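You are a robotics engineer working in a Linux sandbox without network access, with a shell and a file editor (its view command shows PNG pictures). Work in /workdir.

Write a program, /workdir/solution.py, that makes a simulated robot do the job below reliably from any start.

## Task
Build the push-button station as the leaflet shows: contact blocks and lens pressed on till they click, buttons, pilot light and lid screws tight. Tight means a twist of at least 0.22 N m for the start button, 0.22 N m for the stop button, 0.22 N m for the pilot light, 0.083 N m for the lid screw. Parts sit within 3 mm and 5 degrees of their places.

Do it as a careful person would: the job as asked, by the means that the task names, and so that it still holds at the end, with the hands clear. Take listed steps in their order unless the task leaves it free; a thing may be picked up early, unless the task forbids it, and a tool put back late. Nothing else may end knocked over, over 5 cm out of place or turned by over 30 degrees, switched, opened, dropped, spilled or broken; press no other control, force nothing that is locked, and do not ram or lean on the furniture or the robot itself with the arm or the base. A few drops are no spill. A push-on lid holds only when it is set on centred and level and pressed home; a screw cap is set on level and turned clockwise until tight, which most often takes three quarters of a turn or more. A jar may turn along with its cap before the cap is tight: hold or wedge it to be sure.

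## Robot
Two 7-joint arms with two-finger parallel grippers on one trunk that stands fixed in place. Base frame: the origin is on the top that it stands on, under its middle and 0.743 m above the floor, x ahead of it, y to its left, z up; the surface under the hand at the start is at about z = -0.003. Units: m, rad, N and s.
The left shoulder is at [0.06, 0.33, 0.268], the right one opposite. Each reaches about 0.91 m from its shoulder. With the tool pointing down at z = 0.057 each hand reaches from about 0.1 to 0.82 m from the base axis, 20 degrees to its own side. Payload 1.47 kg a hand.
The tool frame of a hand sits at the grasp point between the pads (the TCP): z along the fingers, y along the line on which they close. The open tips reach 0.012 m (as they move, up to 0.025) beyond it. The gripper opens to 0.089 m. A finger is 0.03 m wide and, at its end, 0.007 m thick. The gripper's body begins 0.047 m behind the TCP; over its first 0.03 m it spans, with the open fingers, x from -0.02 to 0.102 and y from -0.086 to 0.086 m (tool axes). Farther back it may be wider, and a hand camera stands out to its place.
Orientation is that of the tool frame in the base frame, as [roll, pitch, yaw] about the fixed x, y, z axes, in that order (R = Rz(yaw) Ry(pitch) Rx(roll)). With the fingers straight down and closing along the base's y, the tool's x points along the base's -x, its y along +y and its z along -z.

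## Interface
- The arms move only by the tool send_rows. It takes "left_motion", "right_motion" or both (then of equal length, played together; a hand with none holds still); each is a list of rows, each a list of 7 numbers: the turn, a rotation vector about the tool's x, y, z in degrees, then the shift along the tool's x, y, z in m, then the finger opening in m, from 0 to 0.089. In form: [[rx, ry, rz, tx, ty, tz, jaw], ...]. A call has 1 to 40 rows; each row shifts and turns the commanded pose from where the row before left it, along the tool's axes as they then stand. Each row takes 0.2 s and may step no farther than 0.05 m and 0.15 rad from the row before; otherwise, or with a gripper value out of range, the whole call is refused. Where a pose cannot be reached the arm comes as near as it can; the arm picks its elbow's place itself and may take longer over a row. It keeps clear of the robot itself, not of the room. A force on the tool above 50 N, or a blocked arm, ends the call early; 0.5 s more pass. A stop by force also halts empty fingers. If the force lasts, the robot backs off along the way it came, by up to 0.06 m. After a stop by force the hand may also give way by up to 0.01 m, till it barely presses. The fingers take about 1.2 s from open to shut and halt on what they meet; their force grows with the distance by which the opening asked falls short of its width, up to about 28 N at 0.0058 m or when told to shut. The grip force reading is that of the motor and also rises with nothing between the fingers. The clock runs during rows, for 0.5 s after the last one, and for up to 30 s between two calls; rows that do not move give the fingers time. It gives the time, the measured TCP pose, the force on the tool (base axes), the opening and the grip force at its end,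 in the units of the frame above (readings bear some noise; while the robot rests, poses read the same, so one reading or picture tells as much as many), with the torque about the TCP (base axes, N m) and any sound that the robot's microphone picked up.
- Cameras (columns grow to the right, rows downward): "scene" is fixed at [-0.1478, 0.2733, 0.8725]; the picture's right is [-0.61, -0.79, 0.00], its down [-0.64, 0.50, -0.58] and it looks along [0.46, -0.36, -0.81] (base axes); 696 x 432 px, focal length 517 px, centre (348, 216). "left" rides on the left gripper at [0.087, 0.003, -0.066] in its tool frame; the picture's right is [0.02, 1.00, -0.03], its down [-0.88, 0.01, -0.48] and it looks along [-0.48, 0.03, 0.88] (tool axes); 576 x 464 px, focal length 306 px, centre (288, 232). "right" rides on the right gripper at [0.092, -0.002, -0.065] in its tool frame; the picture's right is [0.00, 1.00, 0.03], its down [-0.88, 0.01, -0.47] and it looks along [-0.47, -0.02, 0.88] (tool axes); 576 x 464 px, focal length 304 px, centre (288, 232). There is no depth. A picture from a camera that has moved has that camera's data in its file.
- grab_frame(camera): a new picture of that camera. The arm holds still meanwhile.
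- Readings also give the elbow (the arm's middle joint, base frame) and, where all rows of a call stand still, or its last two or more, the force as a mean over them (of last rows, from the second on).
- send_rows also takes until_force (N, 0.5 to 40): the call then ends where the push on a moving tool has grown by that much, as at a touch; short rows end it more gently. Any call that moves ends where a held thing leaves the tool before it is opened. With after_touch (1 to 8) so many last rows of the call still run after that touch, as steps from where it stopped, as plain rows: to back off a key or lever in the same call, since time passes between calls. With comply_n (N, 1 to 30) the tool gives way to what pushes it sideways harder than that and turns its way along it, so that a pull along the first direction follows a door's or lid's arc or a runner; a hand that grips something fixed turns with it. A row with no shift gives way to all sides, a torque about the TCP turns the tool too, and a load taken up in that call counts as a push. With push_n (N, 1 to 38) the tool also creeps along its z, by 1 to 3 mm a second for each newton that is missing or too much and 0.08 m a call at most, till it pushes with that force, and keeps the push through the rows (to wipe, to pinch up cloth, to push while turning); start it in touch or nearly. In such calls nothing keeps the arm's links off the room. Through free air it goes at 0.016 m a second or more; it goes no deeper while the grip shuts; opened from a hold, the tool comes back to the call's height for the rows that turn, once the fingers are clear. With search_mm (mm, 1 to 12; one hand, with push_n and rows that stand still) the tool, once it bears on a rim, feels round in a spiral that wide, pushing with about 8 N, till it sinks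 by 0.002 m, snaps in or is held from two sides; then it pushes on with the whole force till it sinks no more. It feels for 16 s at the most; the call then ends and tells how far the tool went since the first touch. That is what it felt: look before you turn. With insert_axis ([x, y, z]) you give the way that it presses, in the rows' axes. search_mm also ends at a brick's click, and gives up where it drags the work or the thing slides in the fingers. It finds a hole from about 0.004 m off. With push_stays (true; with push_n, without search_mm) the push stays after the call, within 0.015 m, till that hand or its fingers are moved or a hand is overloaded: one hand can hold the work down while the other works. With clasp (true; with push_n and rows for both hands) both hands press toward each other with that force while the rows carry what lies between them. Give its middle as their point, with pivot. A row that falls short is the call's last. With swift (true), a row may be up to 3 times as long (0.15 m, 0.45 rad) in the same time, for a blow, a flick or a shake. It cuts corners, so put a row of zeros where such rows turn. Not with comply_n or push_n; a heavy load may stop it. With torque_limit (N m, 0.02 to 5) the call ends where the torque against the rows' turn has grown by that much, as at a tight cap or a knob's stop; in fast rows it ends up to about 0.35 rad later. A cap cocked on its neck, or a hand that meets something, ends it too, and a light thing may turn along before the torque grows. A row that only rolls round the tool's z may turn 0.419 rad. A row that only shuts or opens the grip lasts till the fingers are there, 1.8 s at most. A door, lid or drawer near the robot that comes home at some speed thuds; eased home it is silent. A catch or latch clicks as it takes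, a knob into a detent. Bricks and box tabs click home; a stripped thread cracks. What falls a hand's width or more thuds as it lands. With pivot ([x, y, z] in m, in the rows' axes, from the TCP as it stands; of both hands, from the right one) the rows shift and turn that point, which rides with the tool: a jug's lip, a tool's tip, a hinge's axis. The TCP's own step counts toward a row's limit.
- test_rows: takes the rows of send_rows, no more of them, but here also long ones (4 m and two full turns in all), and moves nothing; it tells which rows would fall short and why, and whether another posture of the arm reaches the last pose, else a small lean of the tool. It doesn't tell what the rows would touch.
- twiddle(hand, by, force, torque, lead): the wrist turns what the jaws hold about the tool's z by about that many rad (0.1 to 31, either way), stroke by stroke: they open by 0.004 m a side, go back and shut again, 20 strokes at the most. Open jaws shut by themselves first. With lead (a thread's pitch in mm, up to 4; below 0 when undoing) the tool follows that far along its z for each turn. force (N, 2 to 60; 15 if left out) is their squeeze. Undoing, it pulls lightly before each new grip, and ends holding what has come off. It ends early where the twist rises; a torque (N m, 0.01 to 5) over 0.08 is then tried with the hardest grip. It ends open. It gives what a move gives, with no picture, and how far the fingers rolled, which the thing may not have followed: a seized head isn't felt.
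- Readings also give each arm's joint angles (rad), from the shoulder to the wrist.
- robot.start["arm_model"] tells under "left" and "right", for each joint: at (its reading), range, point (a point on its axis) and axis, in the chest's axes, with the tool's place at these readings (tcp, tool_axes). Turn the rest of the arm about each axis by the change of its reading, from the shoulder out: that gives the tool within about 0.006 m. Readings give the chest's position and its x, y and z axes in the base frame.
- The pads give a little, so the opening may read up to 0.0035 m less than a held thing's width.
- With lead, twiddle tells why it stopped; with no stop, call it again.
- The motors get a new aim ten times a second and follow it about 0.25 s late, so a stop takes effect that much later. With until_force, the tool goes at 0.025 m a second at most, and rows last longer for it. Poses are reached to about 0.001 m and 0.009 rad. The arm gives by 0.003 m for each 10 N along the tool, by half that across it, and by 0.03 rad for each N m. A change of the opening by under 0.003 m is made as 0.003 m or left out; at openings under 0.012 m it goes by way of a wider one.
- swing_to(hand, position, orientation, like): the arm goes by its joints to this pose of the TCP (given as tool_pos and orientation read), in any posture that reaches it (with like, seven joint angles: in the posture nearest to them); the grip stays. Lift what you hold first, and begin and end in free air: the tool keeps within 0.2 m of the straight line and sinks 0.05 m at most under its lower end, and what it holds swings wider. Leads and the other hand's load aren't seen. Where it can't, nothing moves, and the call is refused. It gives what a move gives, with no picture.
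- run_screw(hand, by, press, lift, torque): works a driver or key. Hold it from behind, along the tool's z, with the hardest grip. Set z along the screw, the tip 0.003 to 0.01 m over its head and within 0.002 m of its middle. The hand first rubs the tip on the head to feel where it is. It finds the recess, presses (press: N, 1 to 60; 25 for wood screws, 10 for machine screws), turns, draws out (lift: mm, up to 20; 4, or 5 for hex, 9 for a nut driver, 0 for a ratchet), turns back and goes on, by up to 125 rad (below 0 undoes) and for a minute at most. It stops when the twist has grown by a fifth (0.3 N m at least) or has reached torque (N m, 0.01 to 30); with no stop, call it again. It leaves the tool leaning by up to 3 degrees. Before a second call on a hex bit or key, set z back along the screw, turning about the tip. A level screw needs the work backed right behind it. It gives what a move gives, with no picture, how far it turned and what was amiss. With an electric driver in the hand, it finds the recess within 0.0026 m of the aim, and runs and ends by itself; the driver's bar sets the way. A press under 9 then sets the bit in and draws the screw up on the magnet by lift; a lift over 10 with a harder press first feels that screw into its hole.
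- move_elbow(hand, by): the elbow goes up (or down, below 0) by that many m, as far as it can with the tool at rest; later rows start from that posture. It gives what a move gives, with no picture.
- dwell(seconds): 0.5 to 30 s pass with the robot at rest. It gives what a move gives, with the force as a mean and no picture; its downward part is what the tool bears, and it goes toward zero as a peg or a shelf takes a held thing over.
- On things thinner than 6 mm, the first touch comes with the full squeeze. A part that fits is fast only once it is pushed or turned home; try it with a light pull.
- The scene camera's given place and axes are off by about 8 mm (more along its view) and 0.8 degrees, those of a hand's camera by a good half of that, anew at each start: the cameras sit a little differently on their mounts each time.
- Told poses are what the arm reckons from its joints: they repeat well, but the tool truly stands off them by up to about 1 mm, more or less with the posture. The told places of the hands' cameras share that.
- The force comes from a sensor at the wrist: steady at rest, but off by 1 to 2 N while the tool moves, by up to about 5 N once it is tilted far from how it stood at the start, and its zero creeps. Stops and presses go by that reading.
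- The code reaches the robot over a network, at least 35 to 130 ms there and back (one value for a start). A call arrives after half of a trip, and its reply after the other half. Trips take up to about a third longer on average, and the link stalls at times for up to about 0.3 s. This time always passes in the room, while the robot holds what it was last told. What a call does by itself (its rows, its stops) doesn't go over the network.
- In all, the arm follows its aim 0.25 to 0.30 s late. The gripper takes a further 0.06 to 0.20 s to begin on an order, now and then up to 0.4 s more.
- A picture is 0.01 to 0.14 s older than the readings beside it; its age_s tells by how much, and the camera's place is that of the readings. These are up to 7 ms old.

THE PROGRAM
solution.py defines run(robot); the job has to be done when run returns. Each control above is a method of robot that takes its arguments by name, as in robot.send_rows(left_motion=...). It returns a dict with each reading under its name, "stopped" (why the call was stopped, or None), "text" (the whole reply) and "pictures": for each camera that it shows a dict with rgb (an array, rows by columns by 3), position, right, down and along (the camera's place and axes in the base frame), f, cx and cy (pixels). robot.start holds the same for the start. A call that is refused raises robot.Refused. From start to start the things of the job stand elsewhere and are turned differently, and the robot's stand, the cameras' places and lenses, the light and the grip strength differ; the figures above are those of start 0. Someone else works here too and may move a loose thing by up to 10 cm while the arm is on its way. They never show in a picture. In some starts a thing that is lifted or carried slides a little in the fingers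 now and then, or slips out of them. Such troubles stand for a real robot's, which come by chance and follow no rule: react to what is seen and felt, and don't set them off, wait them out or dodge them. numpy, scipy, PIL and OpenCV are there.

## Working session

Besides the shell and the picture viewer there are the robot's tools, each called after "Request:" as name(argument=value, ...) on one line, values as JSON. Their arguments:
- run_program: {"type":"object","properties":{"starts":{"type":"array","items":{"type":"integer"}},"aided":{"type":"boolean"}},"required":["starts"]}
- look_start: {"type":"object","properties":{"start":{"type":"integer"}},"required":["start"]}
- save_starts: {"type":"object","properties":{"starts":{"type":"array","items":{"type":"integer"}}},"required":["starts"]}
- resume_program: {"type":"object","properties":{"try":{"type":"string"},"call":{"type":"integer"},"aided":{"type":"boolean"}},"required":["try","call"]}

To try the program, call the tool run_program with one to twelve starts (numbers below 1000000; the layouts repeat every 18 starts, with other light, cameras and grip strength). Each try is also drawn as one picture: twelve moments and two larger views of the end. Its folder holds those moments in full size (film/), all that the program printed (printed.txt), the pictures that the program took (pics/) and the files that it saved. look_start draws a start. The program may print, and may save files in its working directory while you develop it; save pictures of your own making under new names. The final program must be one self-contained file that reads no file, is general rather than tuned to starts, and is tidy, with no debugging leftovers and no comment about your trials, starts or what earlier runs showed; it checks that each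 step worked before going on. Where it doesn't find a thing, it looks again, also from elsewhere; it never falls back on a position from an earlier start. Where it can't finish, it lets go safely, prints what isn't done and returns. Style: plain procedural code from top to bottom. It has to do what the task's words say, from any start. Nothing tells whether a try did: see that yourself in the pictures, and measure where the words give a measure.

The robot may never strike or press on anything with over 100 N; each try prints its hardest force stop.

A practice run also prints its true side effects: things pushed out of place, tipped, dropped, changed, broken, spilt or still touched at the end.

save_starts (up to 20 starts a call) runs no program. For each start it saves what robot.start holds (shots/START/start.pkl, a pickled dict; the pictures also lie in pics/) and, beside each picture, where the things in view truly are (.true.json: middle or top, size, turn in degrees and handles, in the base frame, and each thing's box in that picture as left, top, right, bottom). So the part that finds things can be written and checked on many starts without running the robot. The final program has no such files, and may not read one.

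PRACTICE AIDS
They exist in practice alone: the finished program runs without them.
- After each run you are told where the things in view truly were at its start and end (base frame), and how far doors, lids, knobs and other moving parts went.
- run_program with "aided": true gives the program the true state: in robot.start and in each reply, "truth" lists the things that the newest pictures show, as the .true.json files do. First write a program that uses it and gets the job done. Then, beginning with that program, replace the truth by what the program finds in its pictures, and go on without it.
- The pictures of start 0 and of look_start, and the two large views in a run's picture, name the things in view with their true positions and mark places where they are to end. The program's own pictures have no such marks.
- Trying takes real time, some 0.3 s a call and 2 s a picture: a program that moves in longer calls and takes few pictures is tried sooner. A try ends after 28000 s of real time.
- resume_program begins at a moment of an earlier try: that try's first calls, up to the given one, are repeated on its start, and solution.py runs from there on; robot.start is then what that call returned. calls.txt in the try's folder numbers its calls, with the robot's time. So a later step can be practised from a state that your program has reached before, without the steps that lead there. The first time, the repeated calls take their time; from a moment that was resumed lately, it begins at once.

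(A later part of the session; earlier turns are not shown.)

```bash
cd /workdir && cat src/p3_vision.py
```

```text
# ---------------------------------------------------------------- pictures

def pad_tip(jaw):
    """How far the pads reach beyond the tool point; the fingers swing on links."""
    return -0.0361 + np.sqrt(0.0602 ** 2 - (min(jaw, OPEN) / 2 - 0.007) ** 2)


def finger_solids(jaw):
    w, t = jaw / MM / 2, pad_tip(jaw) / MM
    return join([box(-16.5, 16.5, k * (w - 0.6), k * (w + 8), t - 45, t + 1.5) for k in (1, -1)]
                + [box(-9, 9, k * w, k * (w + 15), t - 45, t - 13) for k in (1, -1)]
                + [box(-19, 19, k * (w - 3), k * (w + 32), t - 90, t - 36) for k in (1, -1)])


def finger_body(view):
    """The sharp edges of the fingers that stand in a hand's picture."""
    w, t = view["jaw"] / MM / 2, pad_tip(view["jaw"]) / MM
    solids, edges = [], []
    for k in (1, -1):
        out, pad = k * EY, k * (w + 0.12)
        edges += [edge_line((-11, pad, t), (11, pad, t), -out, EZ, gap=0.6),
                  edge_line((-14.6, pad, t - 35), (-14.6, pad, t - 3), -out, -EX, gap=1),
                  edge_line((14.6, pad, t - 35), (14.6, pad, t - 3), -out, EX, gap=2),
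                  edge_line((15.7, k * (w + 7.05), t - 13), (15.7, k * (w + 7.05), t - 1.5), out, EX, gap=0.5),
                  edge_line((15.7, k * (w + 2.17), t - 35), (15.7, k * (w + 2.17), t - 2), -out, EX, gap=2),
                  edge_line((15.7, k * (w + 3.2), t - 0.9), (15.7, k * (w + 6.2), t - 0.9), EZ, EX, gap=0.3)]
        solids += box(-14, 14, k * (w + 0.5), k * (w + 6.5), t - 45, t - 0.8)[0]
    shape = join([(solids, np.vstack(edges), np.zeros((0, 7)))])
    return {"kind": "fingers", "shape": shape, "R": view["R"], "t": view["p"], "scale": 1.0}


def make_view(picture, hand, pose, jaw):
    """A hand's picture with its camera and the fingers that stand in it."""
    axes = spin(rotvec(np.array([picture["right"], picture["down"], picture["along"]]).T))
    view = {"rgb": np.ascontiguousarray(picture["rgb"], np.uint8), "hand": hand, "jaw": jaw, "p": pose[0], "R": pose[1],
            "f": picture["f"], "mid": np.array([picture["cx"], picture["cy"]]) - 0.5,
            "told": (np.array(picture["position"], float), axes), "fingers": finger_solids(jaw)}
    view["soft"] = cv2.GaussianBlur(view["rgb"].astype(np.float32), (0, 0), 0.6)
    set_mount(view, S["mount"][hand])
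    return view


def set_mount(view, error):
    place, axes = view["told"]
    view["c"], view["C"] = place + axes @ error[:3], axes @ spin(error[3:])


def project(view, points):
    local = (points - view["c"]) @ view["C"]
    return local[..., :2] / np.maximum(local[..., 2:], 1e-3) * view["f"] + view["mid"]


def sample(image, pixels, mode=cv2.INTER_LINEAR, border=cv2.BORDER_REPLICATE):
    """The image at these pixels; any number of them in any arrangement."""
    flat = pixels.reshape(-1, 2).astype(np.float32)
    grid = np.resize(flat, (len(flat) // 1024 + 1, 1024, 2))
    values = cv2.remap(image, grid, None, mode, borderMode=border)
    return values.reshape((-1,) + image.shape[2:])[:len(flat)].reshape(pixels.shape[:-1] + image.shape[2:])


def in_picture(view, points, border=5):
    pixels = project(view, points)
    return ((pixels > border) & (pixels < np.array(view["rgb"].shape[1::-1]) - 1 - border)).all(-1)


def unblocked(view, points, others=()):
    """Which points lie in the picture and behind neither the fingers nor the other bodies."""
    seen = in_picture(view, points)
    seen &= ~hidden(view["fingers"], (points - view["p"]) @ view["R"], (view["c"] - view["p"]) @ view["R"])
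    for other in others:
        seen &= ~hidden(other["shape"], to_body(other, points), to_body(other, view["c"]), 0.3 * MM)
    return seen


def tones(view):
    """Per pixel: red over green, blue over green and brightness, as logarithms."""
    light = np.log(cv2.GaussianBlur(view["soft"], (0, 0), 0.6) + 6)
    return np.dstack([light[..., 0] - light[..., 1], light[..., 2] - light[..., 1], light.mean(2)])


def bit(colour):
    return 1 << COLOURS.index(colour)


def paint(view):
    """Per pixel, one bit for each colour that it could be; the bare table serves as the standard."""
    if "paint" in view:
        return view["paint"]
    tone = tones(view) - np.r_[S["tint"][view["hand"]], 0].astype(np.float32)
    off_table = norm(tone[..., :2])
    tone[..., 2] -= np.median(tone[..., 2][off_table < max(0.06, np.percentile(off_table, 3))])
    a, b, light = tone[..., 0] - 0.15, tone[..., 1] - 0.04, tone[..., 2]
    strength, hue = np.hypot(a, b), np.degrees(np.arctan2(b, a))
    table = (off_table < 0.075) & (light > -0.9) & (light < 0.4)
    grey = view["soft"].mean(2)
    speck = np.abs(np.log((grey + 6) / (cv2.medianBlur(np.uint8(grey), 21) + 6.5))) > 0.11
    rules = {"table": table, "any": strength >= 0, "white": (strength < 0.19) & (light > -0.55) & ~table,
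             "black": (strength < 0.2) & (light < -0.2) & ~table | (light < -1.1),
             "metal": np.where(table, speck, strength < 0.2), "bright": (strength < 0.19) & (light > 0.15) & ~table}
    for colour, (low, high, least) in HUES.items():
        rules[colour] = (hue > low) & (hue < high) & (strength > least)
    view["paint"] = sum(mask.astype(np.uint16) * bit(colour) for colour, mask in rules.items()) * beside_fingers(view)
    return view["paint"]


def beside_fingers(view):
    height, width = view["rgb"].shape[:2]
    pixels = np.dstack(np.meshgrid(np.arange(3, width, 6), np.arange(3, height, 6))).reshape(-1, 2)
    far = np.c_[(pixels - view["mid"]) / view["f"], np.ones(len(pixels))] @ view["C"].T * 0.3 + view["c"]
    covered = hidden(view["fingers"], (far - view["p"]) @ view["R"], (view["c"] - view["p"]) @ view["R"])
    return cv2.resize(np.uint8(~covered).reshape(-1, len(range(3, width, 6))), (width, height))


# ---------------------------------------------------------------- fitting shapes to pictures

def edge_samples(body, view, others=(), outline=False, most=1500):
    """The body's edge samples that the camera sees: points, pixels and normals in the picture."""
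    shape, eye = body["shape"], to_body(body, view["c"])
    ray = unit(eye - shape["P"])
    a, b = np.sum(ray * shape["A"], 1), np.sum(ray * shape["B"], 1)
    index = np.flatnonzero(np.where(shape["smooth"] | outline, a * b < 0, np.maximum(a, b) > 0.05))
    index = index[::len(index) // most + 1]
    index = index[~hidden(shape, shape["P"][index], eye)]
    points = to_world(body, shape["P"][index])
    seen = in_picture(view, points) if body["kind"] == "fingers" else unblocked(view, points, others)
    index, points = index[seen], points[seen]
    pixels = project(view, points)
    along = unit(project(view, points + 1e-4 * shape["T"][index] @ body["R"].T) - pixels)
    return points, pixels, along[:, ::-1] * [1, -1]


def skin_samples(body, view, others=(), most=300):
    """The body's coloured skin samples that the camera sees: points, colour bits and weights."""
    shape, eye = body["shape"], to_body(body, view["c"])
    facing = np.sum(unit(eye - shape["skin"]) * shape["normal"], 1)
    backdrop = "table" if body["t"][2] > S["table"] + 0.038 else "any"
    index = np.flatnonzero((facing > 0.3) & (shape["colour"] != COLOURS.index("any")) & (shape["colour"] != COLOURS.index(backdrop)))
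    index = index[::len(index) // most + 1]
    index = index[~hidden(shape, shape["skin"][index], eye)]
    index = index[unblocked(view, to_world(body, shape["skin"][index]), others)]
    colour = shape["colour"][index]
    weight = facing[index] / np.sqrt(np.bincount(colour, facing[index])[colour])
    return to_world(body, shape["skin"][index]), 1 << colour, weight / (weight.sum() + 1e-9)


def colour_scores(view, skin, shifts):
    """The share of the skin samples that meet their colour after each of the shifts."""
    points, bits, weight = skin
    pixels = project(view, points + shifts[:, None])
    return (sample(paint(view), pixels, cv2.INTER_NEAREST, cv2.BORDER_CONSTANT) & bits > 0) @ weight


def edge_scores(view, points, normal, shifts, blur):
    """How well the edge samples meet the picture's edges, in place and direction, after each shift."""
    if blur not in view:
        soft = cv2.GaussianBlur(view["soft"], (0, 0), blur)
        gx, gy = (cv2.Sobel(soft, cv2.CV_32F, k, 1 - k) * (blur + 0.5) / 8 for k in (1, 0))
        field = np.dstack([np.sum(gx * gx - gy * gy, 2), np.sum(2 * gx * gy, 2)])
        strength = np.sqrt(norm(field))[..., None] + 1e-6
        view[blur] = field / (strength * (strength + 12))
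    field = sample(view[blur], project(view, points + shifts[:, None]))
    double = np.c_[normal[:, 0] ** 2 - normal[:, 1] ** 2, 2 * normal[:, 0] * normal[:, 1]]
    return np.maximum(np.sum(field * double, 2), -0.1).sum(1) / (len(points) + 3)


def edge_terms(body, view, reach, others=(), outline=False):
    """Per sample: its point, the offset (px) of the nearest edge, a weight, and d(offset)/d(point)."""
    points, pixels, normal = edge_samples(body, view, others, outline)
    steps = np.arange(-2 * reach - 2, 2 * reach + 3) * 0.5
    line = pixels[:, None] + steps[:, None] * normal[:, None]
    profile = sum(sample(view["soft"], line + k * normal[:, None, ::-1] * [1, -1]) for k in (-1, 0, 1)) / 3
    slope, steps = norm(profile[:, 2:] - profile[:, :-2]), steps[2:-2]
    peak = (slope[:, 1:-1] >= slope[:, 2:]) & (slope[:, 1:-1] > slope[:, :-2])
    merit = np.sqrt(slope[:, 1:-1]) * peak / (1 + (1.5 * steps / reach) ** 2)
    best, rows = merit.argmax(1), np.arange(len(points))
    a, b, c = (slope[rows, best + k] for k in range(3))
    offset = steps[best] + 0.25 * np.clip((a - c) / np.minimum(a - 2 * b + c, -1e-6), -1, 1)
    weight = np.clip((b - 2) / 10, 0, 1) * peak.any(1) / (1 + (offset / (0.2 * reach + 0.1)) ** 2)
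    local = (points - view["c"]) @ view["C"]
    rate = np.c_[normal, -np.sum(normal * local[:, :2], 1) / local[:, 2]] * (view["f"] / local[:, 2:]) @ view["C"].T
    return points, offset, weight, rate


def refine(body, views, freedom, others=(), frame=np.eye(3), reaches=(4, 3, 2, 2, 1)):
    """A copy of the body fitted to the views; freedom is its leeway along and about the frame's axes."""
    body, stiffness, total = dict(body), np.diag(2 / np.square(freedom)), np.zeros(6)
    for reach in reaches:
        hessian, gradient, centre = stiffness.copy(), -stiffness @ total, middle(body)
        for view in views:
            points, offset, weight, rate = edge_terms(body, view, reach, others)
            jacobian = np.c_[rate @ frame, np.cross(points - centre, rate) @ frame]
            hessian += jacobian.T @ (jacobian * weight[:, None])
            gradient += jacobian.T @ (weight * offset)
        step = np.linalg.solve(hessian, gradient)
        total += step
        change = spin(frame @ step[3:])
        body["t"], body["R"] = centre + frame @ step[:3] + change @ (body["t"] - centre), change @ body["R"]
    return body


def judge(body, views, others=()):
    """From 0 to 1: how well the body's edges and colours agree with the views."""
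    marks = [0.0]
    for view in views:
        weight = edge_terms(body, view, 3, others)[2]
        colour = colour_scores(view, skin_samples(body, view, others), np.zeros((1, 3)))[0]
        marks.append(weight.sum() / (len(weight) + 3) * colour)
    return sum(marks) / max(len(views), 1)


def surround(body, views, colour):
    """The share of a thin band round the body's outline that shows this colour."""
    shares = []
    for view in views:
        mask = np.zeros(view["rgb"].shape[:2], np.uint8)
        pixels = np.clip(project(view, to_world(body, body["shape"]["cloud"])), -999, 1999)
        cv2.fillConvexPoly(mask, cv2.convexHull(np.int32(pixels + 0.5)), 1)
        band = paint(view)[cv2.dilate(mask, disc(7)) > cv2.dilate(mask, disc(4))]
        shares.append(np.sum(band & bit(colour) > 0) / (np.sum(band > 0) + 1))
    return np.mean(shares)


def best_shift(body, views, shifts, blur, others=()):
    """The shift after which the body agrees best with the views, and how well."""
    score = np.zeros(len(shifts))
    for view in views:
        points, _, normal = edge_samples(body, view, others, most=120)
        colour = colour_scores(view, skin_samples(body, view, others, 80), shifts)
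        score += (edge_scores(view, points, normal, shifts, blur) + 0.3) * colour
    return shifts[score.argmax()], score.max()


def rough_mount(hand, views):
    """Finds the camera's true seat from where its own fingers stand in the pictures."""
    error = np.zeros(6)
    for span, step, blur in ((0.012, 0.001, 2.0), (0.0015, 0.0003, 1.0)):
        shifts = lattice(np.diag([1, 1, 1.6]), [span] * 3, step)
        score = 0
        for view in views:
            set_mount(view, error)
            points, _, normal = edge_samples(finger_body(view), view, most=200)
            score = score + edge_scores(view, points, normal, -shifts @ view["C"].T, blur)
        error[:3] += shifts[score.argmax()]
    S["mount"][hand] = error


def fine_mount(hand, views, bodies, reaches=(4, 4, 3, 3, 3, 2, 2, 2, 1, 1)):
    """Fits the camera's seat, the kit's scale and the poses of upright bodies to the hand's views."""
    size, views = 7 + 4 * len(bodies), [view for view in views if view["hand"] == hand]
    fingers = [finger_body(view) for view in views]
    for reach in reaches:
        hessian, gradient = np.diag([1e4] * 6 + [10.0] * (size - 6)), np.zeros(size)
        for view, own in zip(views, fingers):
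            for k, body in enumerate(bodies + [own]):
                points, offset, weight, rate = edge_terms(body, view, reach)
                jacobian = np.zeros((len(points), size))
                jacobian[:, :6] = -np.c_[rate @ view["C"], np.cross(points - view["c"], rate) @ view["C"]]
                if body is not own:
                    arm = points - body["t"]
                    jacobian[:, 6] = np.sum(rate * arm, 1) / S["scale"]
                    jacobian[:, 7 + 4 * k:11 + 4 * k] = np.c_[rate, np.cross(arm, rate)[:, 2]]
                hessian += jacobian.T @ (jacobian * weight[:, None])
                gradient += jacobian.T @ (weight * offset)
        step = np.linalg.solve(hessian, gradient)
        S["mount"][hand], S["scale"] = S["mount"][hand] + step[:6], S["scale"] + step[6]
        for body, change in zip(bodies, step[7:].reshape(-1, 4)):
            body["t"], body["R"] = body["t"] + change[:3], spin(EZ * change[3]) @ body["R"]
        for view in views:
            set_mount(view, S["mount"][hand])
```

```bash
cd /workdir && cat src/p4_motion.py
```

```text
# ---------------------------------------------------------------- arms: kinematics and room

def load_arms(start):
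    chest, axes = np.array(start["chest position"]), np.array(start["chest axes"]).T
    S["arm"] = {}
    for hand in HANDS:
        model = start["arm_model"][hand]
        S["arm"][hand] = {"at": np.array(model["at"]), "range": np.array(model["range"]),
                          "point": np.array(model["point"]) @ axes.T + chest, "axis": unit(model["axis"]) @ axes.T,
                          "tcp": axes @ model["tcp"] + chest, "R": spin(rotvec(axes @ np.array(model["tool_axes"]).T))}


def shoulder(hand):
    return S["arm"][hand]["point"][0]


def from_columns(points):
    """The level distance from the nearest of the shoulders and the mast between them."""
    return np.min([norm(points[..., :2] - foot[:2]) for foot in (*map(shoulder, HANDS), 0 * EZ)], 0)


def other_hand(hand):
    return HANDS[1 - HANDS.index(hand)]


def forward(hand, q):
    """Tool places, tool axes, joint points and joint axes for an array of postures."""
    arm = S["arm"][hand]
    R, t, points, axes = np.tile(np.eye(3), (len(q), 1, 1)), np.zeros((len(q), 3)), [], []
    for i, (point, axis) in enumerate(zip(arm["point"], arm["axis"])):
        points.append(R @ point + t)
        axes.append(R @ axis)
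        R = R @ spin(np.outer(q[:, i] - arm["at"][i], axis))
        t = points[-1] - R @ point
    return R @ arm["tcp"] + t, R @ arm["R"], np.stack(points, 1), np.stack(axes, 1)


def inverse(hand, p, R, q, rounds=30, margin=0.02):
    """Postures with a high elbow for arrays of poses, starting from q, and what they miss by."""
    low, high = S["arm"][hand]["range"].T + [[margin], [-margin]]
    low = np.where((np.arange(7) == 5) & (q > 0), 2 * margin, low)
    for k in range(rounds):
        p0, R0, points, axes = forward(hand, q)
        miss = np.c_[p - p0, 0.3 * rotvec(R @ R0.transpose(0, 2, 1))][..., None]
        JT = np.concatenate([np.cross(axes, p0[:, None] - points), 0.3 * axes], 2)
        drift = (-q * [0, 0, 0.3, 0, 0.05, 0, 0] * (k < rounds - 8))[..., None]
        for _ in range(2):
            J = JT.transpose(0, 2, 1)
            step = (drift + JT @ np.linalg.solve(J @ JT + 1e-4 * np.eye(6), miss - J @ drift))[..., 0]
            JT = JT * ~((q <= low) & (step < 0) | (q >= high) & (step > 0))[..., None]
        q = np.clip(q + step / np.maximum(1, np.abs(step).max(1, keepdims=True) / 0.5), low, high)
    return q, norm(miss[..., 0])


def strain(hand, q):
    """A cost that grows as postures near a joint's stop, a stretched arm or a straight wrist."""
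    low, high = S["arm"][hand]["range"].T
    slack = np.minimum(q - low, high - q)
    return (np.sum(np.maximum(0.45 - slack, 0) ** 2, 1) * 12 + np.abs(q[:, 2]) + 0.25 * np.abs(q[:, 4])
            + 0.08 * np.abs(q[:, 6]) + 4 * np.maximum(0.9 - q[:, 3], 0) + 3 * np.maximum(0.45 - q[:, 5], 0)
            + np.maximum(-0.9 - q[:, 1], 0) + np.maximum(np.abs(q[:, 4]) - 1.3, 0))


def postures(hand, poses):
    """The easiest posture for each pose and its cost, which is infinite out of reach and behind the robot."""
    p, R = (np.array([pose[k] for pose in poses]) for k in (0, 1))
    wrist = p - 0.25 * R[:, :, 2] - shoulder(hand)
    swivel = np.arctan2(wrist[:, 1], wrist[:, 0]) * np.sign(S["arm"][hand]["axis"][0][2])
    seeds = np.repeat([[0, 0, 0, 2, 0, 1.2, roll] for roll in (-2.0, 0.0, 2.0)], len(p), axis=0)
    seeds[:, 0] = np.tile(swivel, 3)
    q, miss = inverse(hand, np.tile(p, (3, 1)), np.tile(R, (3, 1, 1)), seeds, margin=0.08)
    cost = (strain(hand, q) + (miss > 0.5 * MM) * (100 + 1000 * miss)).reshape(3, -1) + 100 * ((swivel > 1.7) | (swivel < -2.3))
    return q.reshape(3, -1, 7)[cost.argmin(0), np.arange(len(p))], np.where(cost.min(0) < 100, cost.min(0), np.inf)


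def gripper_boxes(jaw):
    """Low and high corners of the boxes that hold one half of the gripper, in tool axes."""
    w, t = jaw / MM / 2, pad_tip(jaw) / MM
    return np.array([[(-15.7, w, -47), (15.7, w + 7, t + 1)], [(-7.5, w, -47), (7.5, w + 14, t - 14)],
                     [(-19, w, -47), (19, w + 28, t - 38)], [(-20, 0, -80), (20, max(w + 42, 60), -47)],
                     [(20, 0, -140), (102, 24, -47)], [(-40, 0, -150), (40, 60, -77)],
                     [(-56, 0, -117), (-20, 16, -81)], [(-46, 0, -290), (46, 46, -150)]]) * MM


def lowest(boxes, up):
    """The least height of the gripper's boxes over the tool point, for an upward way in tool axes."""
    ups = np.array([up, up * [1, -1, 1]])[:, None]
    return np.minimum(boxes[:, 0] * ups, boxes[:, 1] * ups).sum(-1).min()


def over_table(p, R, jaw):
    return p[2] - S["table"] + lowest(gripper_boxes(jaw)[2:], R[2])


def clearance(p, R, jaw, cloud):
    """The gripper's distance from the cloud and the wall; the table counts for all but the fingers."""
    boxes, (normal, distance) = gripper_boxes(jaw), S["wall"]
    least = min(over_table(p, R, jaw), distance - p @ normal + lowest(boxes, -normal @ R) - 0.05)
    local = (cloud - p) @ R
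    local[:, 1] = np.abs(local[:, 1])
    local = local[(local[:, 1] < 0.13) & (np.abs(local[:, 0] - 0.03) < 0.12) & (local[:, 2] < 0.07)]
    for k, (low, high) in enumerate(boxes):
        out = np.maximum(low - local, local - high)
        gap = norm(np.maximum(out, 0)).min(initial=0.04)
        least = min(least, gap if k < 3 else gap - 4 * MM)
    return min(least, 0.036)


def column_room(hand, p, R, jaw):
    """What the gripper has to spare over the distances that the robot keeps between its boxes and the shoulder's axis."""
    local = (shoulder(hand) - np.outer(np.arange(0.03, 0.16, 0.03), EZ) - p) @ R
    local[:, 1] = np.abs(local[:, 1])
    gaps = [norm(np.maximum(np.maximum(low - local, local - high), 0)).min() for low, high in gripper_boxes(jaw)]
    return min(gaps - np.array([70, 78, 78, 78, 70, 78, 102, 78]) * MM)


def spine(hand, q):
    """Points along the arm: six from the wrist to the elbow, then the upper arm, the hand and its camera."""
    p, R, points = (value[0] for value in forward(hand, q[None])[:3])
    return np.vstack([np.linspace(points[5], points[3], 6), np.linspace(points[2], points[1], 5),
                      p + np.array([(0, 0, -0.24), (0, 0, -0.17), (0, 0, -0.1), (0.06, 0, -0.1)]) @ R.T])


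def arm_clearance(points, cloud):
    """The distance of the arm along these points from the table, the wall, the cloud and the unseen space overhead.
    The wrist bulges to one side."""
    forearm = np.vstack([points[:6], points[:2] + 0.035 * unit(np.cross(points[0] - points[11], points[12] - points[11]))])
    tall = cloud[cloud[:, 2] > forearm[:, 2].min() - 0.11]
    return min(norm(tall[:, None] - forearm).min(initial=1.0), forearm[:, 2].min() - S["table"], 0.81 - forearm[:, 2].max(),
               S["wall"][1] - (forearm @ S["wall"][0]).max() - 0.03) - 0.06


def self_clearance(hand, points, other=None):
    """Its distance from the mast and from the other arm as it rests."""
    other = S["resting"][other_hand(hand)] if other is None else other
    return min(norm(points[:, :2]).min() - 0.095, norm(other[:, None] - points).min() - 0.135)


def placed(without=()):
    """The parts whose places are known and that are in no hand; what is seated goes with the base."""
    parts = [part for part in S["parts"] if part["t"] is not None and "held" not in part
             and not any(part is other for other in without)]
    return [part for part in parts if not part.get("seated") or parts[0] is S["base"]]


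def obstacles(without=(), coarse=False, held=True):
    """Points on the fixtures, on the placed parts and, unless that is to be planned anew, on the hand that holds the station.
    Unless the screwdriver is known to be held or upright, all the ways in which it may lean in its stand are barred."""
    driver, bodies = S["driver"], placed(without)
    if "stand" in S and "held" not in driver and (driver["t"] is None or driver["R"][2, 2] < 0.9 and not without):
        bodies += [{**driver, "t": S["stand"], "R": turn(axis, 6)} for axis in (EX, EY, -EX, -EY)]
    cloud = np.vstack([S["fixtures"]] + [to_world(body, body["shape"]["cloud"]) for body in bodies]
                      + ([S["brace"]["cloud"]] if held and S["brace"] else []))
    if coarse:
        cell = np.floor(cloud / 0.012).astype(np.int64) @ [1, 1000, 1000000]
        cloud = cloud[np.unique(cell, return_index=True)[1]]
    return cloud


# ---------------------------------------------------------------- arms: moves

def lose(part, how):
    """Gives up the step, as the part is no longer where it was thought to be; the base's old place stays barred meanwhile."""
    part.update(hint=middle(part), t=part["t"] if part is S["base"] else None, seated=False)
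    part.pop("held", None)
    raise RuntimeError(f"the {part['kind']} {how}")


def command(control, **arguments):
    """Calls the robot, follows what the hands hold, and counts what has clicked home and not popped out again."""
    reply = S["last"] = getattr(S["robot"], control)(**arguments)
    heard = str(reply.get("heard", ""))
    S["clicks"] += heard.count("snap") - heard.count("pop")
    for part in S["parts"]:
        if "held" in part:
            hold(part["held"], part, *part["in hand"])
            if "left the tool" in str(reply["stopped"]) or reading(part["held"], "width") < part["width"] - 4 * MM:
                lose(part, "slipped out of the fingers")
    return reply


def hold(hand, part, offset, axes):
    """Notes how the part sits in the hand."""
    p, R = tool(hand)
    part.update({"held": hand, "in hand": (offset, axes), "t": p + R @ offset, "R": R @ axes})


def reading(hand, name):
    return np.array(S["last"][f"{hand}_{name}"], float)


def tool(hand):
    return reading(hand, "tool_pos"), Rotation.from_euler("xyz", reading(hand, "orientation")).as_matrix()


def aim(hand):
    """The pose from which the next row starts: the last one asked, unless the free tool reads otherwise."""
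    (p, R), (p0, R0) = tool(hand), S["aim"].get(hand, tool(hand))
    if norm(reading(hand, "force") - S["unloaded"][hand]) > 2.5:
        return p0, R0
    if norm(p - p0) > 1.3 * MM or norm(rotvec(R0.T @ R)) > 0.012:
        return p, R
    return p0 + 0.3 * (p - p0), R0 @ spin(0.3 * rotvec(R0.T @ R))


def send(hand, rows, **options):
    for first in range(0, len(rows), 40):
        motion = [[float(value) for value in row] for row in rows[first:first + 40]]
        reply = command("send_rows", **{f"{hand}_motion": motion}, **options)
        if reply["stopped"] or "push_n" in options:
            S["aim"].pop(hand, None)
        if reply["stopped"]:
            break
    return reply


def hold_still(hand, rows=1, **options):
    return send(hand, [[0] * 6 + [S["jaw"][hand]]] * rows, **options)


def set_jaw(hand, jaw):
    S["jaw"][hand] = float(np.clip(jaw, 0, OPEN))
    hold_still(hand)
    return float(reading(hand, "width"))


def move(hand, p, R=None, step=0.035, **options):
    """Takes the tool along a straight line; falling short of the end counts as a stop."""
    p0, R0 = aim(hand)
    twist = np.zeros(3) if R is None else rotvec(R0.T @ R)
    count = int(np.ceil(max(norm(p - p0) / step, norm(twist) / 0.13, 1)))
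    rows = [[*np.degrees(twist / count), *((p - p0) @ R0 @ spin(twist * k / count) / count), S["jaw"][hand]]
            for k in range(count)]
    S["aim"][hand] = p, R0 if R is None else R
    reply = send(hand, rows, **options)
    if not reply["stopped"] and "out of reach" in reply["text"] and norm(tool(hand)[0] - p) > 4 * MM:
        reply["stopped"] = "out of reach"
    return reply


def line_poses(start, end, gap=0.03):
    twist = rotvec(start[1].T @ end[1])
    shares = np.linspace(0, 1, int(max(norm(end[0] - start[0]) / gap, norm(twist) / 0.25)) + 2)
    return start[0] + np.outer(shares, end[0] - start[0]), start[1] @ spin(np.outer(shares, twist))


def follow(hand, q, start, end):
    """The posture in which a straight move ends, or None where the arm cannot follow it."""
    for p, R in zip(*line_poses(start, end, 0.06)):
        q, miss = inverse(hand, p[None], R[None], q[None], 8)
        q = q[0]
        if miss[0] > MM:
            return None
    return q


def path_clearance(hand, places, axes, cloud):
    """The least room that the gripper and what it holds have along these poses."""
    least = min(clearance(p, R, max(S["jaw"][hand], 0.04), cloud) for p, R in zip(places, axes))
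    for part in S["parts"]:
        if part.get("held") == hand:
            offset, axes_in_hand = part["in hand"]
            points = to_world({**part, "t": offset, "R": axes_in_hand}, part["shape"]["outline"])
            for p, R in zip(places, axes):
                world = points @ R.T + p
                near = cloud[(cloud[:, 2] > world[:, 2].min() - 0.04) & (norm(cloud - p) < 0.2)]
                least = min(least, norm(near[:, None] - world).min(initial=1.0) - 0.008, world[:, 2].min() - S["table"])
    return least


def raised(hand, pose, q, height):
    """The pose lifted to a height: clear of the robot's columns, off the wrist's stop and within the arm's length."""
    p, R, arm = vec(*pose[0][:2], max(pose[0][2], height)), pose[1], S["arm"][hand]
    rise = p[2] - pose[0][2]
    bulge = (p - shoulder(other_hand(hand)) - 0.06 * EX)[:2]
    lack = max(0.23 - from_columns(p), 0.19 - norm(bulge), 0.19 - norm(bulge + 0.06 * R[:2, 0]))
    outs = p + np.clip(lack, 0, rise) * np.array([turn(EZ, azimuth)[:, 0] for azimuth in range(-60, 61, 20)])
    p = outs[np.argmax(from_columns(outs) + 0.3 * outs[:, 0])]
    roll = np.clip(np.clip(q[6], -2.7, 2.7) - q[6], -4 * rise, 4 * rise)
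    wrist = p - 0.25 * R[:, 2] - shoulder(hand)
    excess = norm(wrist[:2]) - np.sqrt(max(0.68 ** 2 - wrist[2] ** 2, 0.01))
    return p - unit(wrist * [1, 1, 0]) * np.clip(excess, 0, rise), R @ spin(roll * arm["axis"][6] @ arm["R"])


def is_clear(hand, start, end, cloud):
    """Whether a straight move has room enough, or at least nearly as much as its ends have."""
    places, axes = line_poses(start, end, 0.015)
    ends = path_clearance(hand, places[[0, -1]], axes[[0, -1]], cloud)
    return path_clearance(hand, places, axes, cloud) >= min(0.02, 0.8 * ends - MM, ends)


def swing_clearance(hand, q0, q1, cloud):
    path = q0 + np.outer(np.linspace(0, 1, int(np.abs(q1 - q0).max() / 0.12) + 4), q1 - q0)
    (places, axes), spines = forward(hand, path)[:2], [spine(hand, q) for q in path[::2]]
    return min(path_clearance(hand, places, axes, cloud), places[:, 2].min() - S["table"] - 0.04,
               *(min(arm_clearance(points, cloud), self_clearance(hand, points) + 0.015) for points in spines))


def work_with(hand):
    """Clears the other hand away and takes over the table's height as this hand reckons it."""
    if S["working"] != hand:
        if not S["brace"]:
            park(S["working"])
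        step = S["level"].get(hand, S["table"]) - S["table"]
        for part in placed():
            part["t"] = part["t"] + EZ * step
        S.update(working=hand, table=S["table"] + step)


def travel(hand, p, R):
    """Takes the hand from free air to a pose in free air, over whatever stands between."""
    work_with(hand)
    arrived = fly(hand, p, R) or (S["last"]["stopped"] in (None, "out of reach")
                                  and norm(tool(hand)[0] - p) + 0.1 * norm(rotvec(R.T @ tool(hand)[1])) < 0.016)
    if S["brace"] and not arrived:
        S["avoid"].append((S["brace"]["hand"], *S["brace"]["pose"]))
    need(arrived, f"the {hand} arm did not get through")


def park_pose(hand):
    """Out to the hand's side or, where the wall is near, up beside its shoulder."""
    side, (normal, distance) = np.sign(shoulder(hand)[1]), S["wall"]
    room = distance - shoulder(hand) @ normal - 0.19
    azimuth, out = side * 80, vec(0.44, 0, 0.08)
    if room < max(0.25, turn(EZ, azimuth) @ out @ normal):
        azimuth, out = heading(normal) - side * np.degrees(np.arccos(np.clip(room / 0.26, -1, 1))), vec(0.26, 0, 0.2)
    return shoulder(hand) + turn(EZ, azimuth) @ out, pointing_down(azimuth)


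def parked(hand):
    return postures(hand, [park_pose(hand)])[0][0]


def park(hand):
    fly(hand, *park_pose(hand))
    S["resting"] = {side: spine(side, reading(side, "joint angles") if side == hand else parked(side)) for side in HANDS}


def swing(hand, q, pose=None, splits=3):
    """Goes by the joints to a posture. A wide arc is done in halves, so that the robot does not cut it short."""
    path = np.linspace(reading(hand, "joint angles"), q, 9)
    places, axes = forward(hand, path)[:2]
    chord, pose = np.linspace(places[0], places[-1], 30), pose or (places[-1], axes[-1])
    if not splits or norm(places[:, None] - chord).min(1).max() < 0.12 and places[:, 2].min() > chord[:, 2].min() - 0.035:
        try:
            command("swing_to", hand=hand, position=pose[0].tolist(), like=q.tolist(),
                    orientation=Rotation.from_matrix(pose[1]).as_euler("xyz").tolist())
            S["aim"][hand] = pose
            return not S["last"]["stopped"]
        except S["robot"].Refused:
            splits = min(splits, 1)
    return splits > 0 and swing(hand, path[4], None, splits - 1) and swing(hand, q, pose, splits - 1)


def swing_route(hand, q0, q1, cloud, room, direct):
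    """The postures by which the arm gets from one to the other: directly, or drawn in on the way."""
    for share in (1,) if direct else (0.5, 0.7, 0.3):
        via = q0 + share * (q1 - q0)
        if share < 1:
            via[1:6] = -0.45, 0, 2.15, 0, 1.44
        if swing_clearance(hand, q0, via, cloud) > room and (share == 1 or swing_clearance(hand, via, q1, cloud) > room):
            return [via, q1][share == 1:]
    return []


def goes_straight(hand, pose, q1, cloud):
    """Whether a straight move gets to the pose unhindered, and in about this posture."""
    q = follow(hand, reading(hand, "joint angles"), tool(hand), pose)
    return q is not None and np.abs(q - q1).max() < 0.5 and is_clear(hand, tool(hand), pose, cloud)


def hop(hand, p, R):
    """Goes straight to a near pose, else up, across by the joints and down; it ends where the arm takes another posture."""
    cloud, start, q0 = obstacles(coarse=True), tool(hand), reading(hand, "joint angles")
    q1 = postures(hand, [(p, R)])[0][0]
    if norm(p - start[0]) < 0.15 and norm(rotvec(start[1].T @ R)) < 0.6 and goes_straight(hand, (p, R), q1, cloud):
        return not move(hand, p, R)["stopped"]
    for room, direct, height in itertools.product((0.018, 0.004, 0), (True, False), (0.09, 0.12, 0.15, 0.19, 0.25, 0.32, 0.39)):
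        over_start, over_goal = raised(hand, start, q0, S["table"] + height), raised(hand, (p, R), q1, S["table"] + height)
        qa, qb = follow(hand, q0, start, over_start), follow(hand, q1, (p, R), over_goal)
        qa = q0 if qa is None else qa
        stages = [] if qb is None else swing_route(hand, qa, qb, cloud, room, direct)
        if stages and is_clear(hand, start, over_start, cloud) and is_clear(hand, over_goal, (p, R), cloud):
            if norm(over_start[0] - start[0]) > 5 * MM and move(hand, *over_start)["stopped"]:
                return False
            if np.abs(reading(hand, "joint angles") - qa).max() > 0.45:
                return False
            if not all(swing(hand, q, over_goal if q is stages[-1] else None) for q in stages):
                if S["last"]["stopped"] or not goes_straight(hand, over_goal, qb, cloud) or move(hand, *over_goal)["stopped"]:
                    return False
            return (norm(over_goal[0] - p) < 2 * MM or not move(hand, p, R)["stopped"]) and norm(tool(hand)[0] - p) < 0.01
    return False


def unwind(hand):
    """Swings a contorted arm some of the way to its parking posture; tells whether it moved."""
    q0, cloud = reading(hand, "joint angles"), obstacles(coarse=True)
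    tries = q0 + (parked(hand) - q0) * np.clip(np.random.uniform(-0.2, 1.4, (60, 7)), 0, 1)
    room = min(0.01, swing_clearance(hand, q0, q0, cloud) - MM)
    for q in tries[np.argsort(strain(hand, tries))] if strain(hand, q0[None])[0] > 1.5 else ():
        if swing_clearance(hand, q0, q, cloud) > room:
            swing(hand, q, splits=2)
            if np.abs(reading(hand, "joint angles") - q0).max() > 0.02:
                return True
    return False


def fly(hand, p, R):
    """Gets the hand to the pose by hops, as long as it meets nothing; tells whether it did."""
    for _ in range(5):
        before = S["last"]
        if hop(hand, p, R):
            return True
        if S["last"] is before and not unwind(hand) or "out of reach" not in (S["last"]["stopped"] or "out of reach"):
            break
    return False
```

```bash
cd /workdir && sed -n 1,330p src/p7_task.py
```

```text
# ---------------------------------------------------------------- seating parts

def over_seat(part, body=None):
    """How far the part stands from its seat, in mm along the base's axes."""
    return to_body(S["base"], (body or part)["t"]) / MM - part["seat"]


def look_at_station(hand, part, goal):
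    """Brings the held part to the goal and fits both it and the station afresh."""
    travel(hand, *tool_for(part, goal))
    view = snap(hand)
    fit_in_hand(hand, part, view)
    refit(S["base"], [view])


def lower_in(hand, part, yaw):
    """Sets the held part into its seat as far as a light push takes it; where it catches, it taps around."""
    rim, rest, limit = FITS[family(part["kind"])][:3]
    taps, scatter = {"grommet": (24, (0.2, 0.36)), "screw": (15, 0.5)}.get(family(part["kind"]), (9, 0.5))
    S["avoid"].append((hand, *tool_for(part, seat_pose(part, 0, yaw))))
    lookout = seat_pose(part, max(42, 60 - part["seat"][2]), yaw)
    if part["kind"] == "lid":
        sides = [seat_pose(part, 50, yaw, (0, y)) for y in (-95, 95)]
        poses, cloud = [tool_for(part, side) for side in sides], obstacles(coarse=True)
        lookout = sides[np.argmin(postures(hand, poses)[1] - [100 * path_clearance(hand, [p], [R], cloud) for p, R in poses])]
    for k in range(taps):
        if k % 3 == 0:
            look_at_station(hand, part, lookout)
            move(hand, *tool_for(part, seat_pose(part, max(rim + 11, 26), yaw)))
        descend(hand, *tool_for(part, seat_pose(part, rest, yaw, spiral(k) * scatter)), (rim - rest + 2.5) * MM, 2.5 * MM)
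        if over_seat(part)[2] < limit:
            return S["avoid"].pop()
        rise(hand, max(rim + 3 - over_seat(part)[2], 3) * MM)
    raise RuntimeError(f"the {part['kind']} did not go in")


def press(hand, clicks):
    """Pushes along the fingers, harder and harder till the clicks outnumber these, and eases off.
    The arm bends aside under load, so the hard pushes sway against that."""
    for force in (16, 29, 34, 38):
        if S["clicks"] <= clicks:
            aside = unit((reading(hand, "force") - S["unloaded"][hand]) * [1, 1, 0]) @ tool(hand)[1] * 0.5 * MM
            send(hand, [[0, 0, 0, *(k * aside), S["jaw"][hand]] for k in ([1] * 8 + [-1] * 8 if force > 30 else [0] * 5)], push_n=force)
    hold_still(hand, 6, push_n=float(max(1.0, 1.5 + S["unloaded"][hand][2])))


def grips_from_above(height, width, azimuths):
    """Grips along a part's axis, with the fingertips at this height on it."""
    return [{"p": EZ * (height + pad_tip(width) + MM), "R": pointing_down(azimuth), "width": width, "cost": 0}
            for azimuth in azimuths]


def reach_over(hand, part, grip, jaw):
    """Takes the empty hand over its grip on a seated part and fits the station afresh; gives the picture."""
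    p, R = grip_pose(part, grip)
    travel(hand, p + 0.06 * EZ, R)
    set_jaw(hand, jaw)
    view = snap(hand)
    refit(S["base"], [view])
    p, R = grip_pose(part, grip)
    move(hand, p + 0.04 * EZ, R, until_force=7)
    return view


def press_home(part):
    """Presses a seated block or lens with the fingertips till it clicks."""
    height, width, step = (15, 0.0, 30) if part["kind"] == "lens" else (33, 0.014, 180)
    choices = grips_from_above((height + 4) * MM * S["scale"], width, range(0, 360, step))
    cost, hand, grip, _ = carries([part], [part], choices, obstacles([part]))[0]
    need(np.isfinite(cost), f"the {part['kind']} is out of reach")
    clicks = S["clicks"]
    reach_over(hand, part, grip, width)
    descend(hand, *grip_pose(part, grip), beyond=8 * MM)
    press(hand, clicks)
    sunk = grip_pose(part, grip)[0][2] - tool(hand)[0][2]
    rise(hand, 0.05)
    need(S["clicks"] > clicks or sunk > 3 * MM, f"the {part['kind']} did not click")
    part["fast"] = True


def press_again(blocks):
    """Presses one block after the other for as long as the clicks tell that one has popped out."""
    for block in reversed(blocks):
        if S["clicks"] < len(blocks):
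            attempt(press_home, block)


def in_seat(part, body):
    """Whether the body stands as the part does in its seat."""
    limit, _, symmetry = FITS[family(part["kind"])][2:]
    off, R = over_seat(part, body), S["base"]["R"].T @ body["R"]
    askew = 0 if is_round(part["kind"]) else abs((heading(R[:, 0]) + symmetry / 2) % symmetry - symmetry / 2)
    return norm(off[:2]) < 2.5 and off[2] < limit + 0.5 and max(askew, angle_between(R[:, 2], EZ)) < 5


def sits_well(part, views):
    """Whether the views show the part in its seat."""
    others, fits = in_sight_of(part), []
    for body in (seat_pose(part, over) for over in {0, min(FITS[family(part["kind"])][1], 4)}):
        body["t"] += best_shift(body, views, lattice([EX, EY], [2 * MM] * 2, 0.5 * MM), 1.5, others)[0]
        fits.append(refine(body, views, (2 * MM, 2 * MM, MM, 0.02, 0.02, 0.03), others))
    fit = max(fits, key=lambda fit: judge(fit, views, others))
    return judge(fit, views, others) > 0.22 and in_seat(part, fit)


def confirm_seat(hand, part):
    """Looks at the seated part from where the hand is and, in doubt, from all round."""
    part.update(seat_pose(part), seated=True)
    base, lid = S["base"], part["kind"] == "lid"
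    station = {**base, "kind": "box", "shape": S["shapes"]["box"]} if lid else base
    for distance in (0.2, 0.26) if lid else (0, 0.16, 0.22):
        views = close_ups(hand, middle(part), distance) if distance else [snap(hand)]
        fit = settled(station, views, [] if lid else in_sight_of(base))
        if convincing(fit):
            base.update(t=fit["t"], R=turn(EZ, heading(fit["R"][:, 0])))
            follow_base()
            if sits_well(part, views):
                return base.update(kind=station["kind"], shape=station["shape"])
    refit(base, views)
    lose(part, "does not sit in its place")


def install(part):
    """Fetches the part and puts it into its seat."""
    look_for(part)
    kind = family(part["kind"])
    floor, symmetry = FITS[kind][3:]
    if "fast" in part and in_seat(part, part):
        return part.update(seat_pose(part), seated=True)
    if kind == "button" and part.get("setbacks"):
        mend_plate(plate_under(part))
    hand, yaw = fetch(part, [{**seat_pose(part, 8 * (kind == "screw"), yaw), "yaw": yaw} for yaw in range(0, 360, symmetry)], floor)
    clicks, clicking = S["clicks"], kind in ("block", "lens")
    lower_in(hand, part, yaw)
    part["fast"] = kind in ("grommet", "lid", "plate")
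    if clicking:
        press(hand, clicks)
    let_go(hand, part, (1.2 if kind == "block" else 2.5) * MM)
    if kind == "button":
        part.update(seat_pose(part), seated=True)
        roll(hand, np.degrees(-wrist_roll(hand)) - 150)
        turn_button(hand, 300, 1)
        loosen(hand, 3 * MM)
    rise(hand, 0.06)
    part["fast"] |= clicking and S["clicks"] > clicks
    confirm_seat(hand, part)


# ---------------------------------------------------------------- holding the station

def awkwardness(places, axis, tall):
    """How badly a station on these places, with its length along the axis, suits two hands.
    The one that has no screwdriver will hold it from its end, and that wrist needs room from its own shoulder."""
    crowding = sum(np.maximum(0.15 - tall[cell_of(places + end * axis)], 0) for end in (0.09, -0.09))
    for handle, end in itertools.product(S["handles"][:1], (0.3, -0.3)):
        wrist = places + end * axis - shoulder(other_hand(nearest_hand(handle)))
        crowding = crowding + 0.8 * np.maximum(0.23 - norm(wrist[..., :2]), 0)
    return norm((places - 0.3 * EX)[..., :2] / [0.1, 0.08]) ** 2 + 5 * axis[0] ** 2 + 100 * crowding


def place_station():
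    """Moves the station between the arms if that gives the hands clearly more room. With its lid on, it is slid."""
    base, places, closed = S["base"], lattice([EX, EY], [0.16, 0.2], 0.01) + 0.32 * EX, S["base"]["kind"] == "box"
    clear = np.ones(MAP_SIZE[::-1], np.uint8)
    clear[cell_of(S["fixtures"][S["fixtures"][:, 2] > S["table"] + 0.065])] = 0
    tall, room = cv2.distanceTransform(clear, cv2.DIST_L2, 5) * CELL, free_room(base)
    outline = np.vstack([lattice([EX, EY], [0.1, 0.03], 0.0099), lattice([EX, EY], [0.015, 0.043], 0.014)]) * S["scale"]
    now, goals = awkwardness(base["t"], base["R"][:, 0], tall), []
    for yaw in range(-90, 91, 10) if closed else range(0, 360, 10):
        R = turn(EZ, yaw + heading(base["R"][:, 0]))
        cost = awkwardness(places, R[:, 0], tall)
        for share in np.linspace(1, 0.1, 10 if closed else 1):
            swept = base["t"] + share * (places[:, None] - base["t"]) + outline @ (turn(EZ, share * yaw) @ base["R"]).T
            cost[room[cell_of(swept)].min(1) < 0.004 + 0.014 * share] = np.inf
        if cost.min() < 0.7 * now - (0.5 if closed else 1):
            goals.append({**resting("base", R, places[cost.argmin()]), "cost": cost.min()})
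    if goals and closed:
        slide_station(goals)
    elif goals:
        carry_out(base, carries([base], goals, grips("base", [floor_under(base)]), obstacles([base]))[0])


def slide_station(goals):
    """Draws the station over the table, by one of its ends, to the easiest of the goals."""
    base, cloud = S["base"], obstacles([S["base"]])
    choices = [grip for hand in HANDS for grip in braces(hand, cloud, ((-12, 13), (-22, 15)))]
    cost, hand, grip, goal = carries([base], goals, choices, cloud)[0]
    need(np.isfinite(cost) and is_clear(hand, grip_pose(base, grip), grip_pose(goal, grip), cloud), "the station cannot be slid")
    take_hold(hand, {**grip, "hand": hand})
    p, R = grip_pose(goal, grip)
    move(hand, vec(*p[:2], aim(hand)[0][2]), R, step=5 * MM, until_force=8)
    p, R = tool(hand)
    base["R"] = turn(EZ, heading(R @ grip["R"][0]))
    base["t"] = vec(*(p - base["R"] @ grip["p"])[:2], base["t"][2])
    follow_base()
    release()
    refit(base, [snap(hand)])


def arm_cloud(hand, q, jaw):
    """Points on the gripper and the forearm in this posture."""
    p, R = (value[0] for value in forward(hand, q[None])[:2])
    halves = np.vstack([np.stack(np.meshgrid(*[np.linspace(a, b, int((b - a) / 0.015) + 2) for a, b in ends.T]), -1).reshape(-1, 3)
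                        for ends in gripper_boxes(jaw)])
    balls = spine(hand, q)[:6, None] + 0.06 * unit(lattice(np.eye(3), [2] * 3, 1))
    return np.vstack([np.vstack([halves, halves * [1, -1, 1]]) @ R.T + p, balls.reshape(-1, 3)])


def braces(hand, cloud, stances=((-12, 32), (-25, 32), (-35, 37), (-45, 44), (-53, 51), (68, 40), (73, 42), (78, 45))):
    """The ways in which this hand can hold the station by one of its ends, at these leans and heights of the fingertips."""
    width, found = 58.2 * MM * S["scale"], []
    for end in (-1, 1):
        for lean, height in stances:
            R = pointing_down(90 + 90 * end * np.sign(lean), lean)
            grip = {"p": vec(86 * end, 0, height) * MM * S["scale"] - R[:, 2] * pad_tip(width), "R": R, "width": width + 0.014}
            cost = grip_costs(hand, [grip], [S["base"]], cloud)[0, 0] + abs(abs(lean) - 25) / 60
            if np.isfinite(cost):
                pose = grip_pose(S["base"], grip)
                q = postures(hand, [pose])[0][0]
                kept = bool(S["brace"]) and S["brace"]["hand"] == hand and np.allclose(S["brace"]["p"], grip["p"])
                found.append({**grip, "hand": hand, "pose": pose, "cost": cost - 2 * kept, "kept": kept,
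                              "cloud": arm_cloud(hand, q, width), "spine": spine(hand, q)[:13]})
    return found


def brace(jobs, bodies=()):
    """Holds the station, clear of the bodies, for one of the jobs: a hand and the pose from which it turns.
    Gives the job's number."""
    cloud, plans = obstacles([S["base"]], held=False), []
    around = np.vstack([cloud] + [to_world(body, body["shape"]["cloud"]) for body in bodies])
    options = {hand: braces(other_hand(hand), around) for hand in {hand for hand, _ in jobs}}
    for number, (hand, (p, R)) in enumerate(jobs):
        poses = [(p, R @ turn(EZ, angle)) for angle in (0, 45, 90)]
        qs, costs = lifting_postures(hand, poses)
        if np.isfinite(costs).all() and np.ptp(qs, axis=0).max() < 2 and min(clearance(p, R, 0.045, cloud) for p, R in poses) > 5 * MM:
            spines = [spine(hand, q) for q in qs]
            for option in options[hand]:
                room = min(min(clearance(p, R, 0.045, option["cloud"]), arm_clearance(points, option["cloud"]),
                               self_clearance(hand, points, option["spine"])) for points, (p, R) in zip(spines, poses))
                crossed = (option["pose"][0] - p) @ unit(shoulder(hand) - shoulder(option["hand"])) > 0.03
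                plans += [(costs.max() + option["cost"] + 0.045 / room + 2 * crossed, number, option)] if room > 4 * MM else []
    need(plans, "the station cannot be held")
    _, number, option = min(plans, key=lambda plan: plan[0])
    if not option["kept"]:
        take_hold(option["hand"], option)
    return number


def take_hold(hand, grip):
    release()
    p, R = grip_pose(S["base"], grip)
    S["avoid"].append((hand, p, R))
    travel(hand, p + 0.06 * EZ, R)
    set_jaw(hand, grip["width"] + 4 * MM)
    refit(S["base"], [snap(hand)])
    S["brace"], S["resting"][hand] = grip, grip["spine"]
    need(not move(hand, *grip_pose(S["base"], grip), step=0.01, until_force=8)["stopped"], "the holding hand met something")
    need(abs(set_jaw(hand, 0) - 57 * MM * S["scale"]) < 4 * MM, "the holding hand missed the station")
    S["avoid"].pop()


def release():
    """Lets go of the station and clears the holding hand away."""
    if S["brace"]:
        hand = S["brace"]["hand"]
        park(other_hand(hand))
        work_with(hand)
        S["brace"] = None
        loosen(hand, 8 * MM)
        rise(hand, 0.06)


# ---------------------------------------------------------------- tightening

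def wrist_roll(hand):
    """The last joint's angle, counted the way that tightens."""
    arm = S["arm"][hand]
    return reading(hand, "joint angles")[6] * np.sign(arm["axis"][6] @ arm["R"][:, 2])


def roll(hand, degrees, step=23.0, rest=0, **options):
    count = int(abs(degrees) // step) + 1
    p, R = aim(hand)
    S["aim"][hand] = p, R @ turn(EZ, degrees)
    jaw = S["jaw"][hand]
    return send(hand, [[0, 0, degrees / count, 0, 0, 0, jaw]] * count + [[0] * 6 + [jaw]] * rest, **options)


def turn_button(hand, span, strokes, torque=0.08):
    """Turns the button between the fingers, with a light push, till it resists with the torque; keeps hold."""
    place, start = tool(hand)[0], wrist_roll(hand)
    for stroke in range(strokes):
        if stroke:
            loosen(hand, 3 * MM)
            roll(hand, np.degrees(start - wrist_roll(hand)))
        set_jaw(hand, 0)
        move(hand, place - 3 * MM * EZ)
        stopped = roll(hand, span, 12, torque_limit=torque)["stopped"]
        place[2] = tool(hand)[0][2]
        move(hand, place)
        if stopped:
            break


def wring(hand, torque, span):
    """Turns on in small steps till the twist reaches the torque; gives the greatest twist felt."""
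    twist = greatest = 0.0
    while greatest < torque and span > 0:
        step = 2.5 if twist > 0.6 * torque else 4.0
        roll(hand, step, rest=3)
        twist = reading(hand, "wrist_torque")[2] - S["untwisted"]
        greatest, span = max(greatest, twist), span - step
    return greatest


def plate_under(button):
    return next(part for part in S["parts"] if family(part["kind"]) == "plate" and part["seat"][0] == button["seat"][0])


def plate_as_seen(plate, views):
    """The fit of a seated plate. Its skew, in degrees, is how far it has turned or else ridden up on its collar."""
    others, shifts = in_sight_of(plate), lattice([EX, EY], [6 * MM] * 2, MM)
    trials = [(body, *best_shift(body, views, shifts, 1.5, others)) for body in (seat_pose(plate, 2, yaw) for yaw in range(-96, 97, 6))]
    trials.sort(key=lambda trial: -trial[2])
    bodies = [seat_pose(plate, 0, yaw) for yaw in range(-18, 19, 6)]
    bodies += [{**body, "t": body["t"] + shift, "riding": True} for body, shift, _ in trials[:4]]
    fits = [refine(body, views, (MM, MM, MM, 0.02, 0.02, 0.1), others) for body in bodies]
    fit = max(({**fit, "mark": judge(fit, views, others)} for fit in fits), key=lambda fit: fit["mark"] - 0.08 * ("riding" in fit))
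```

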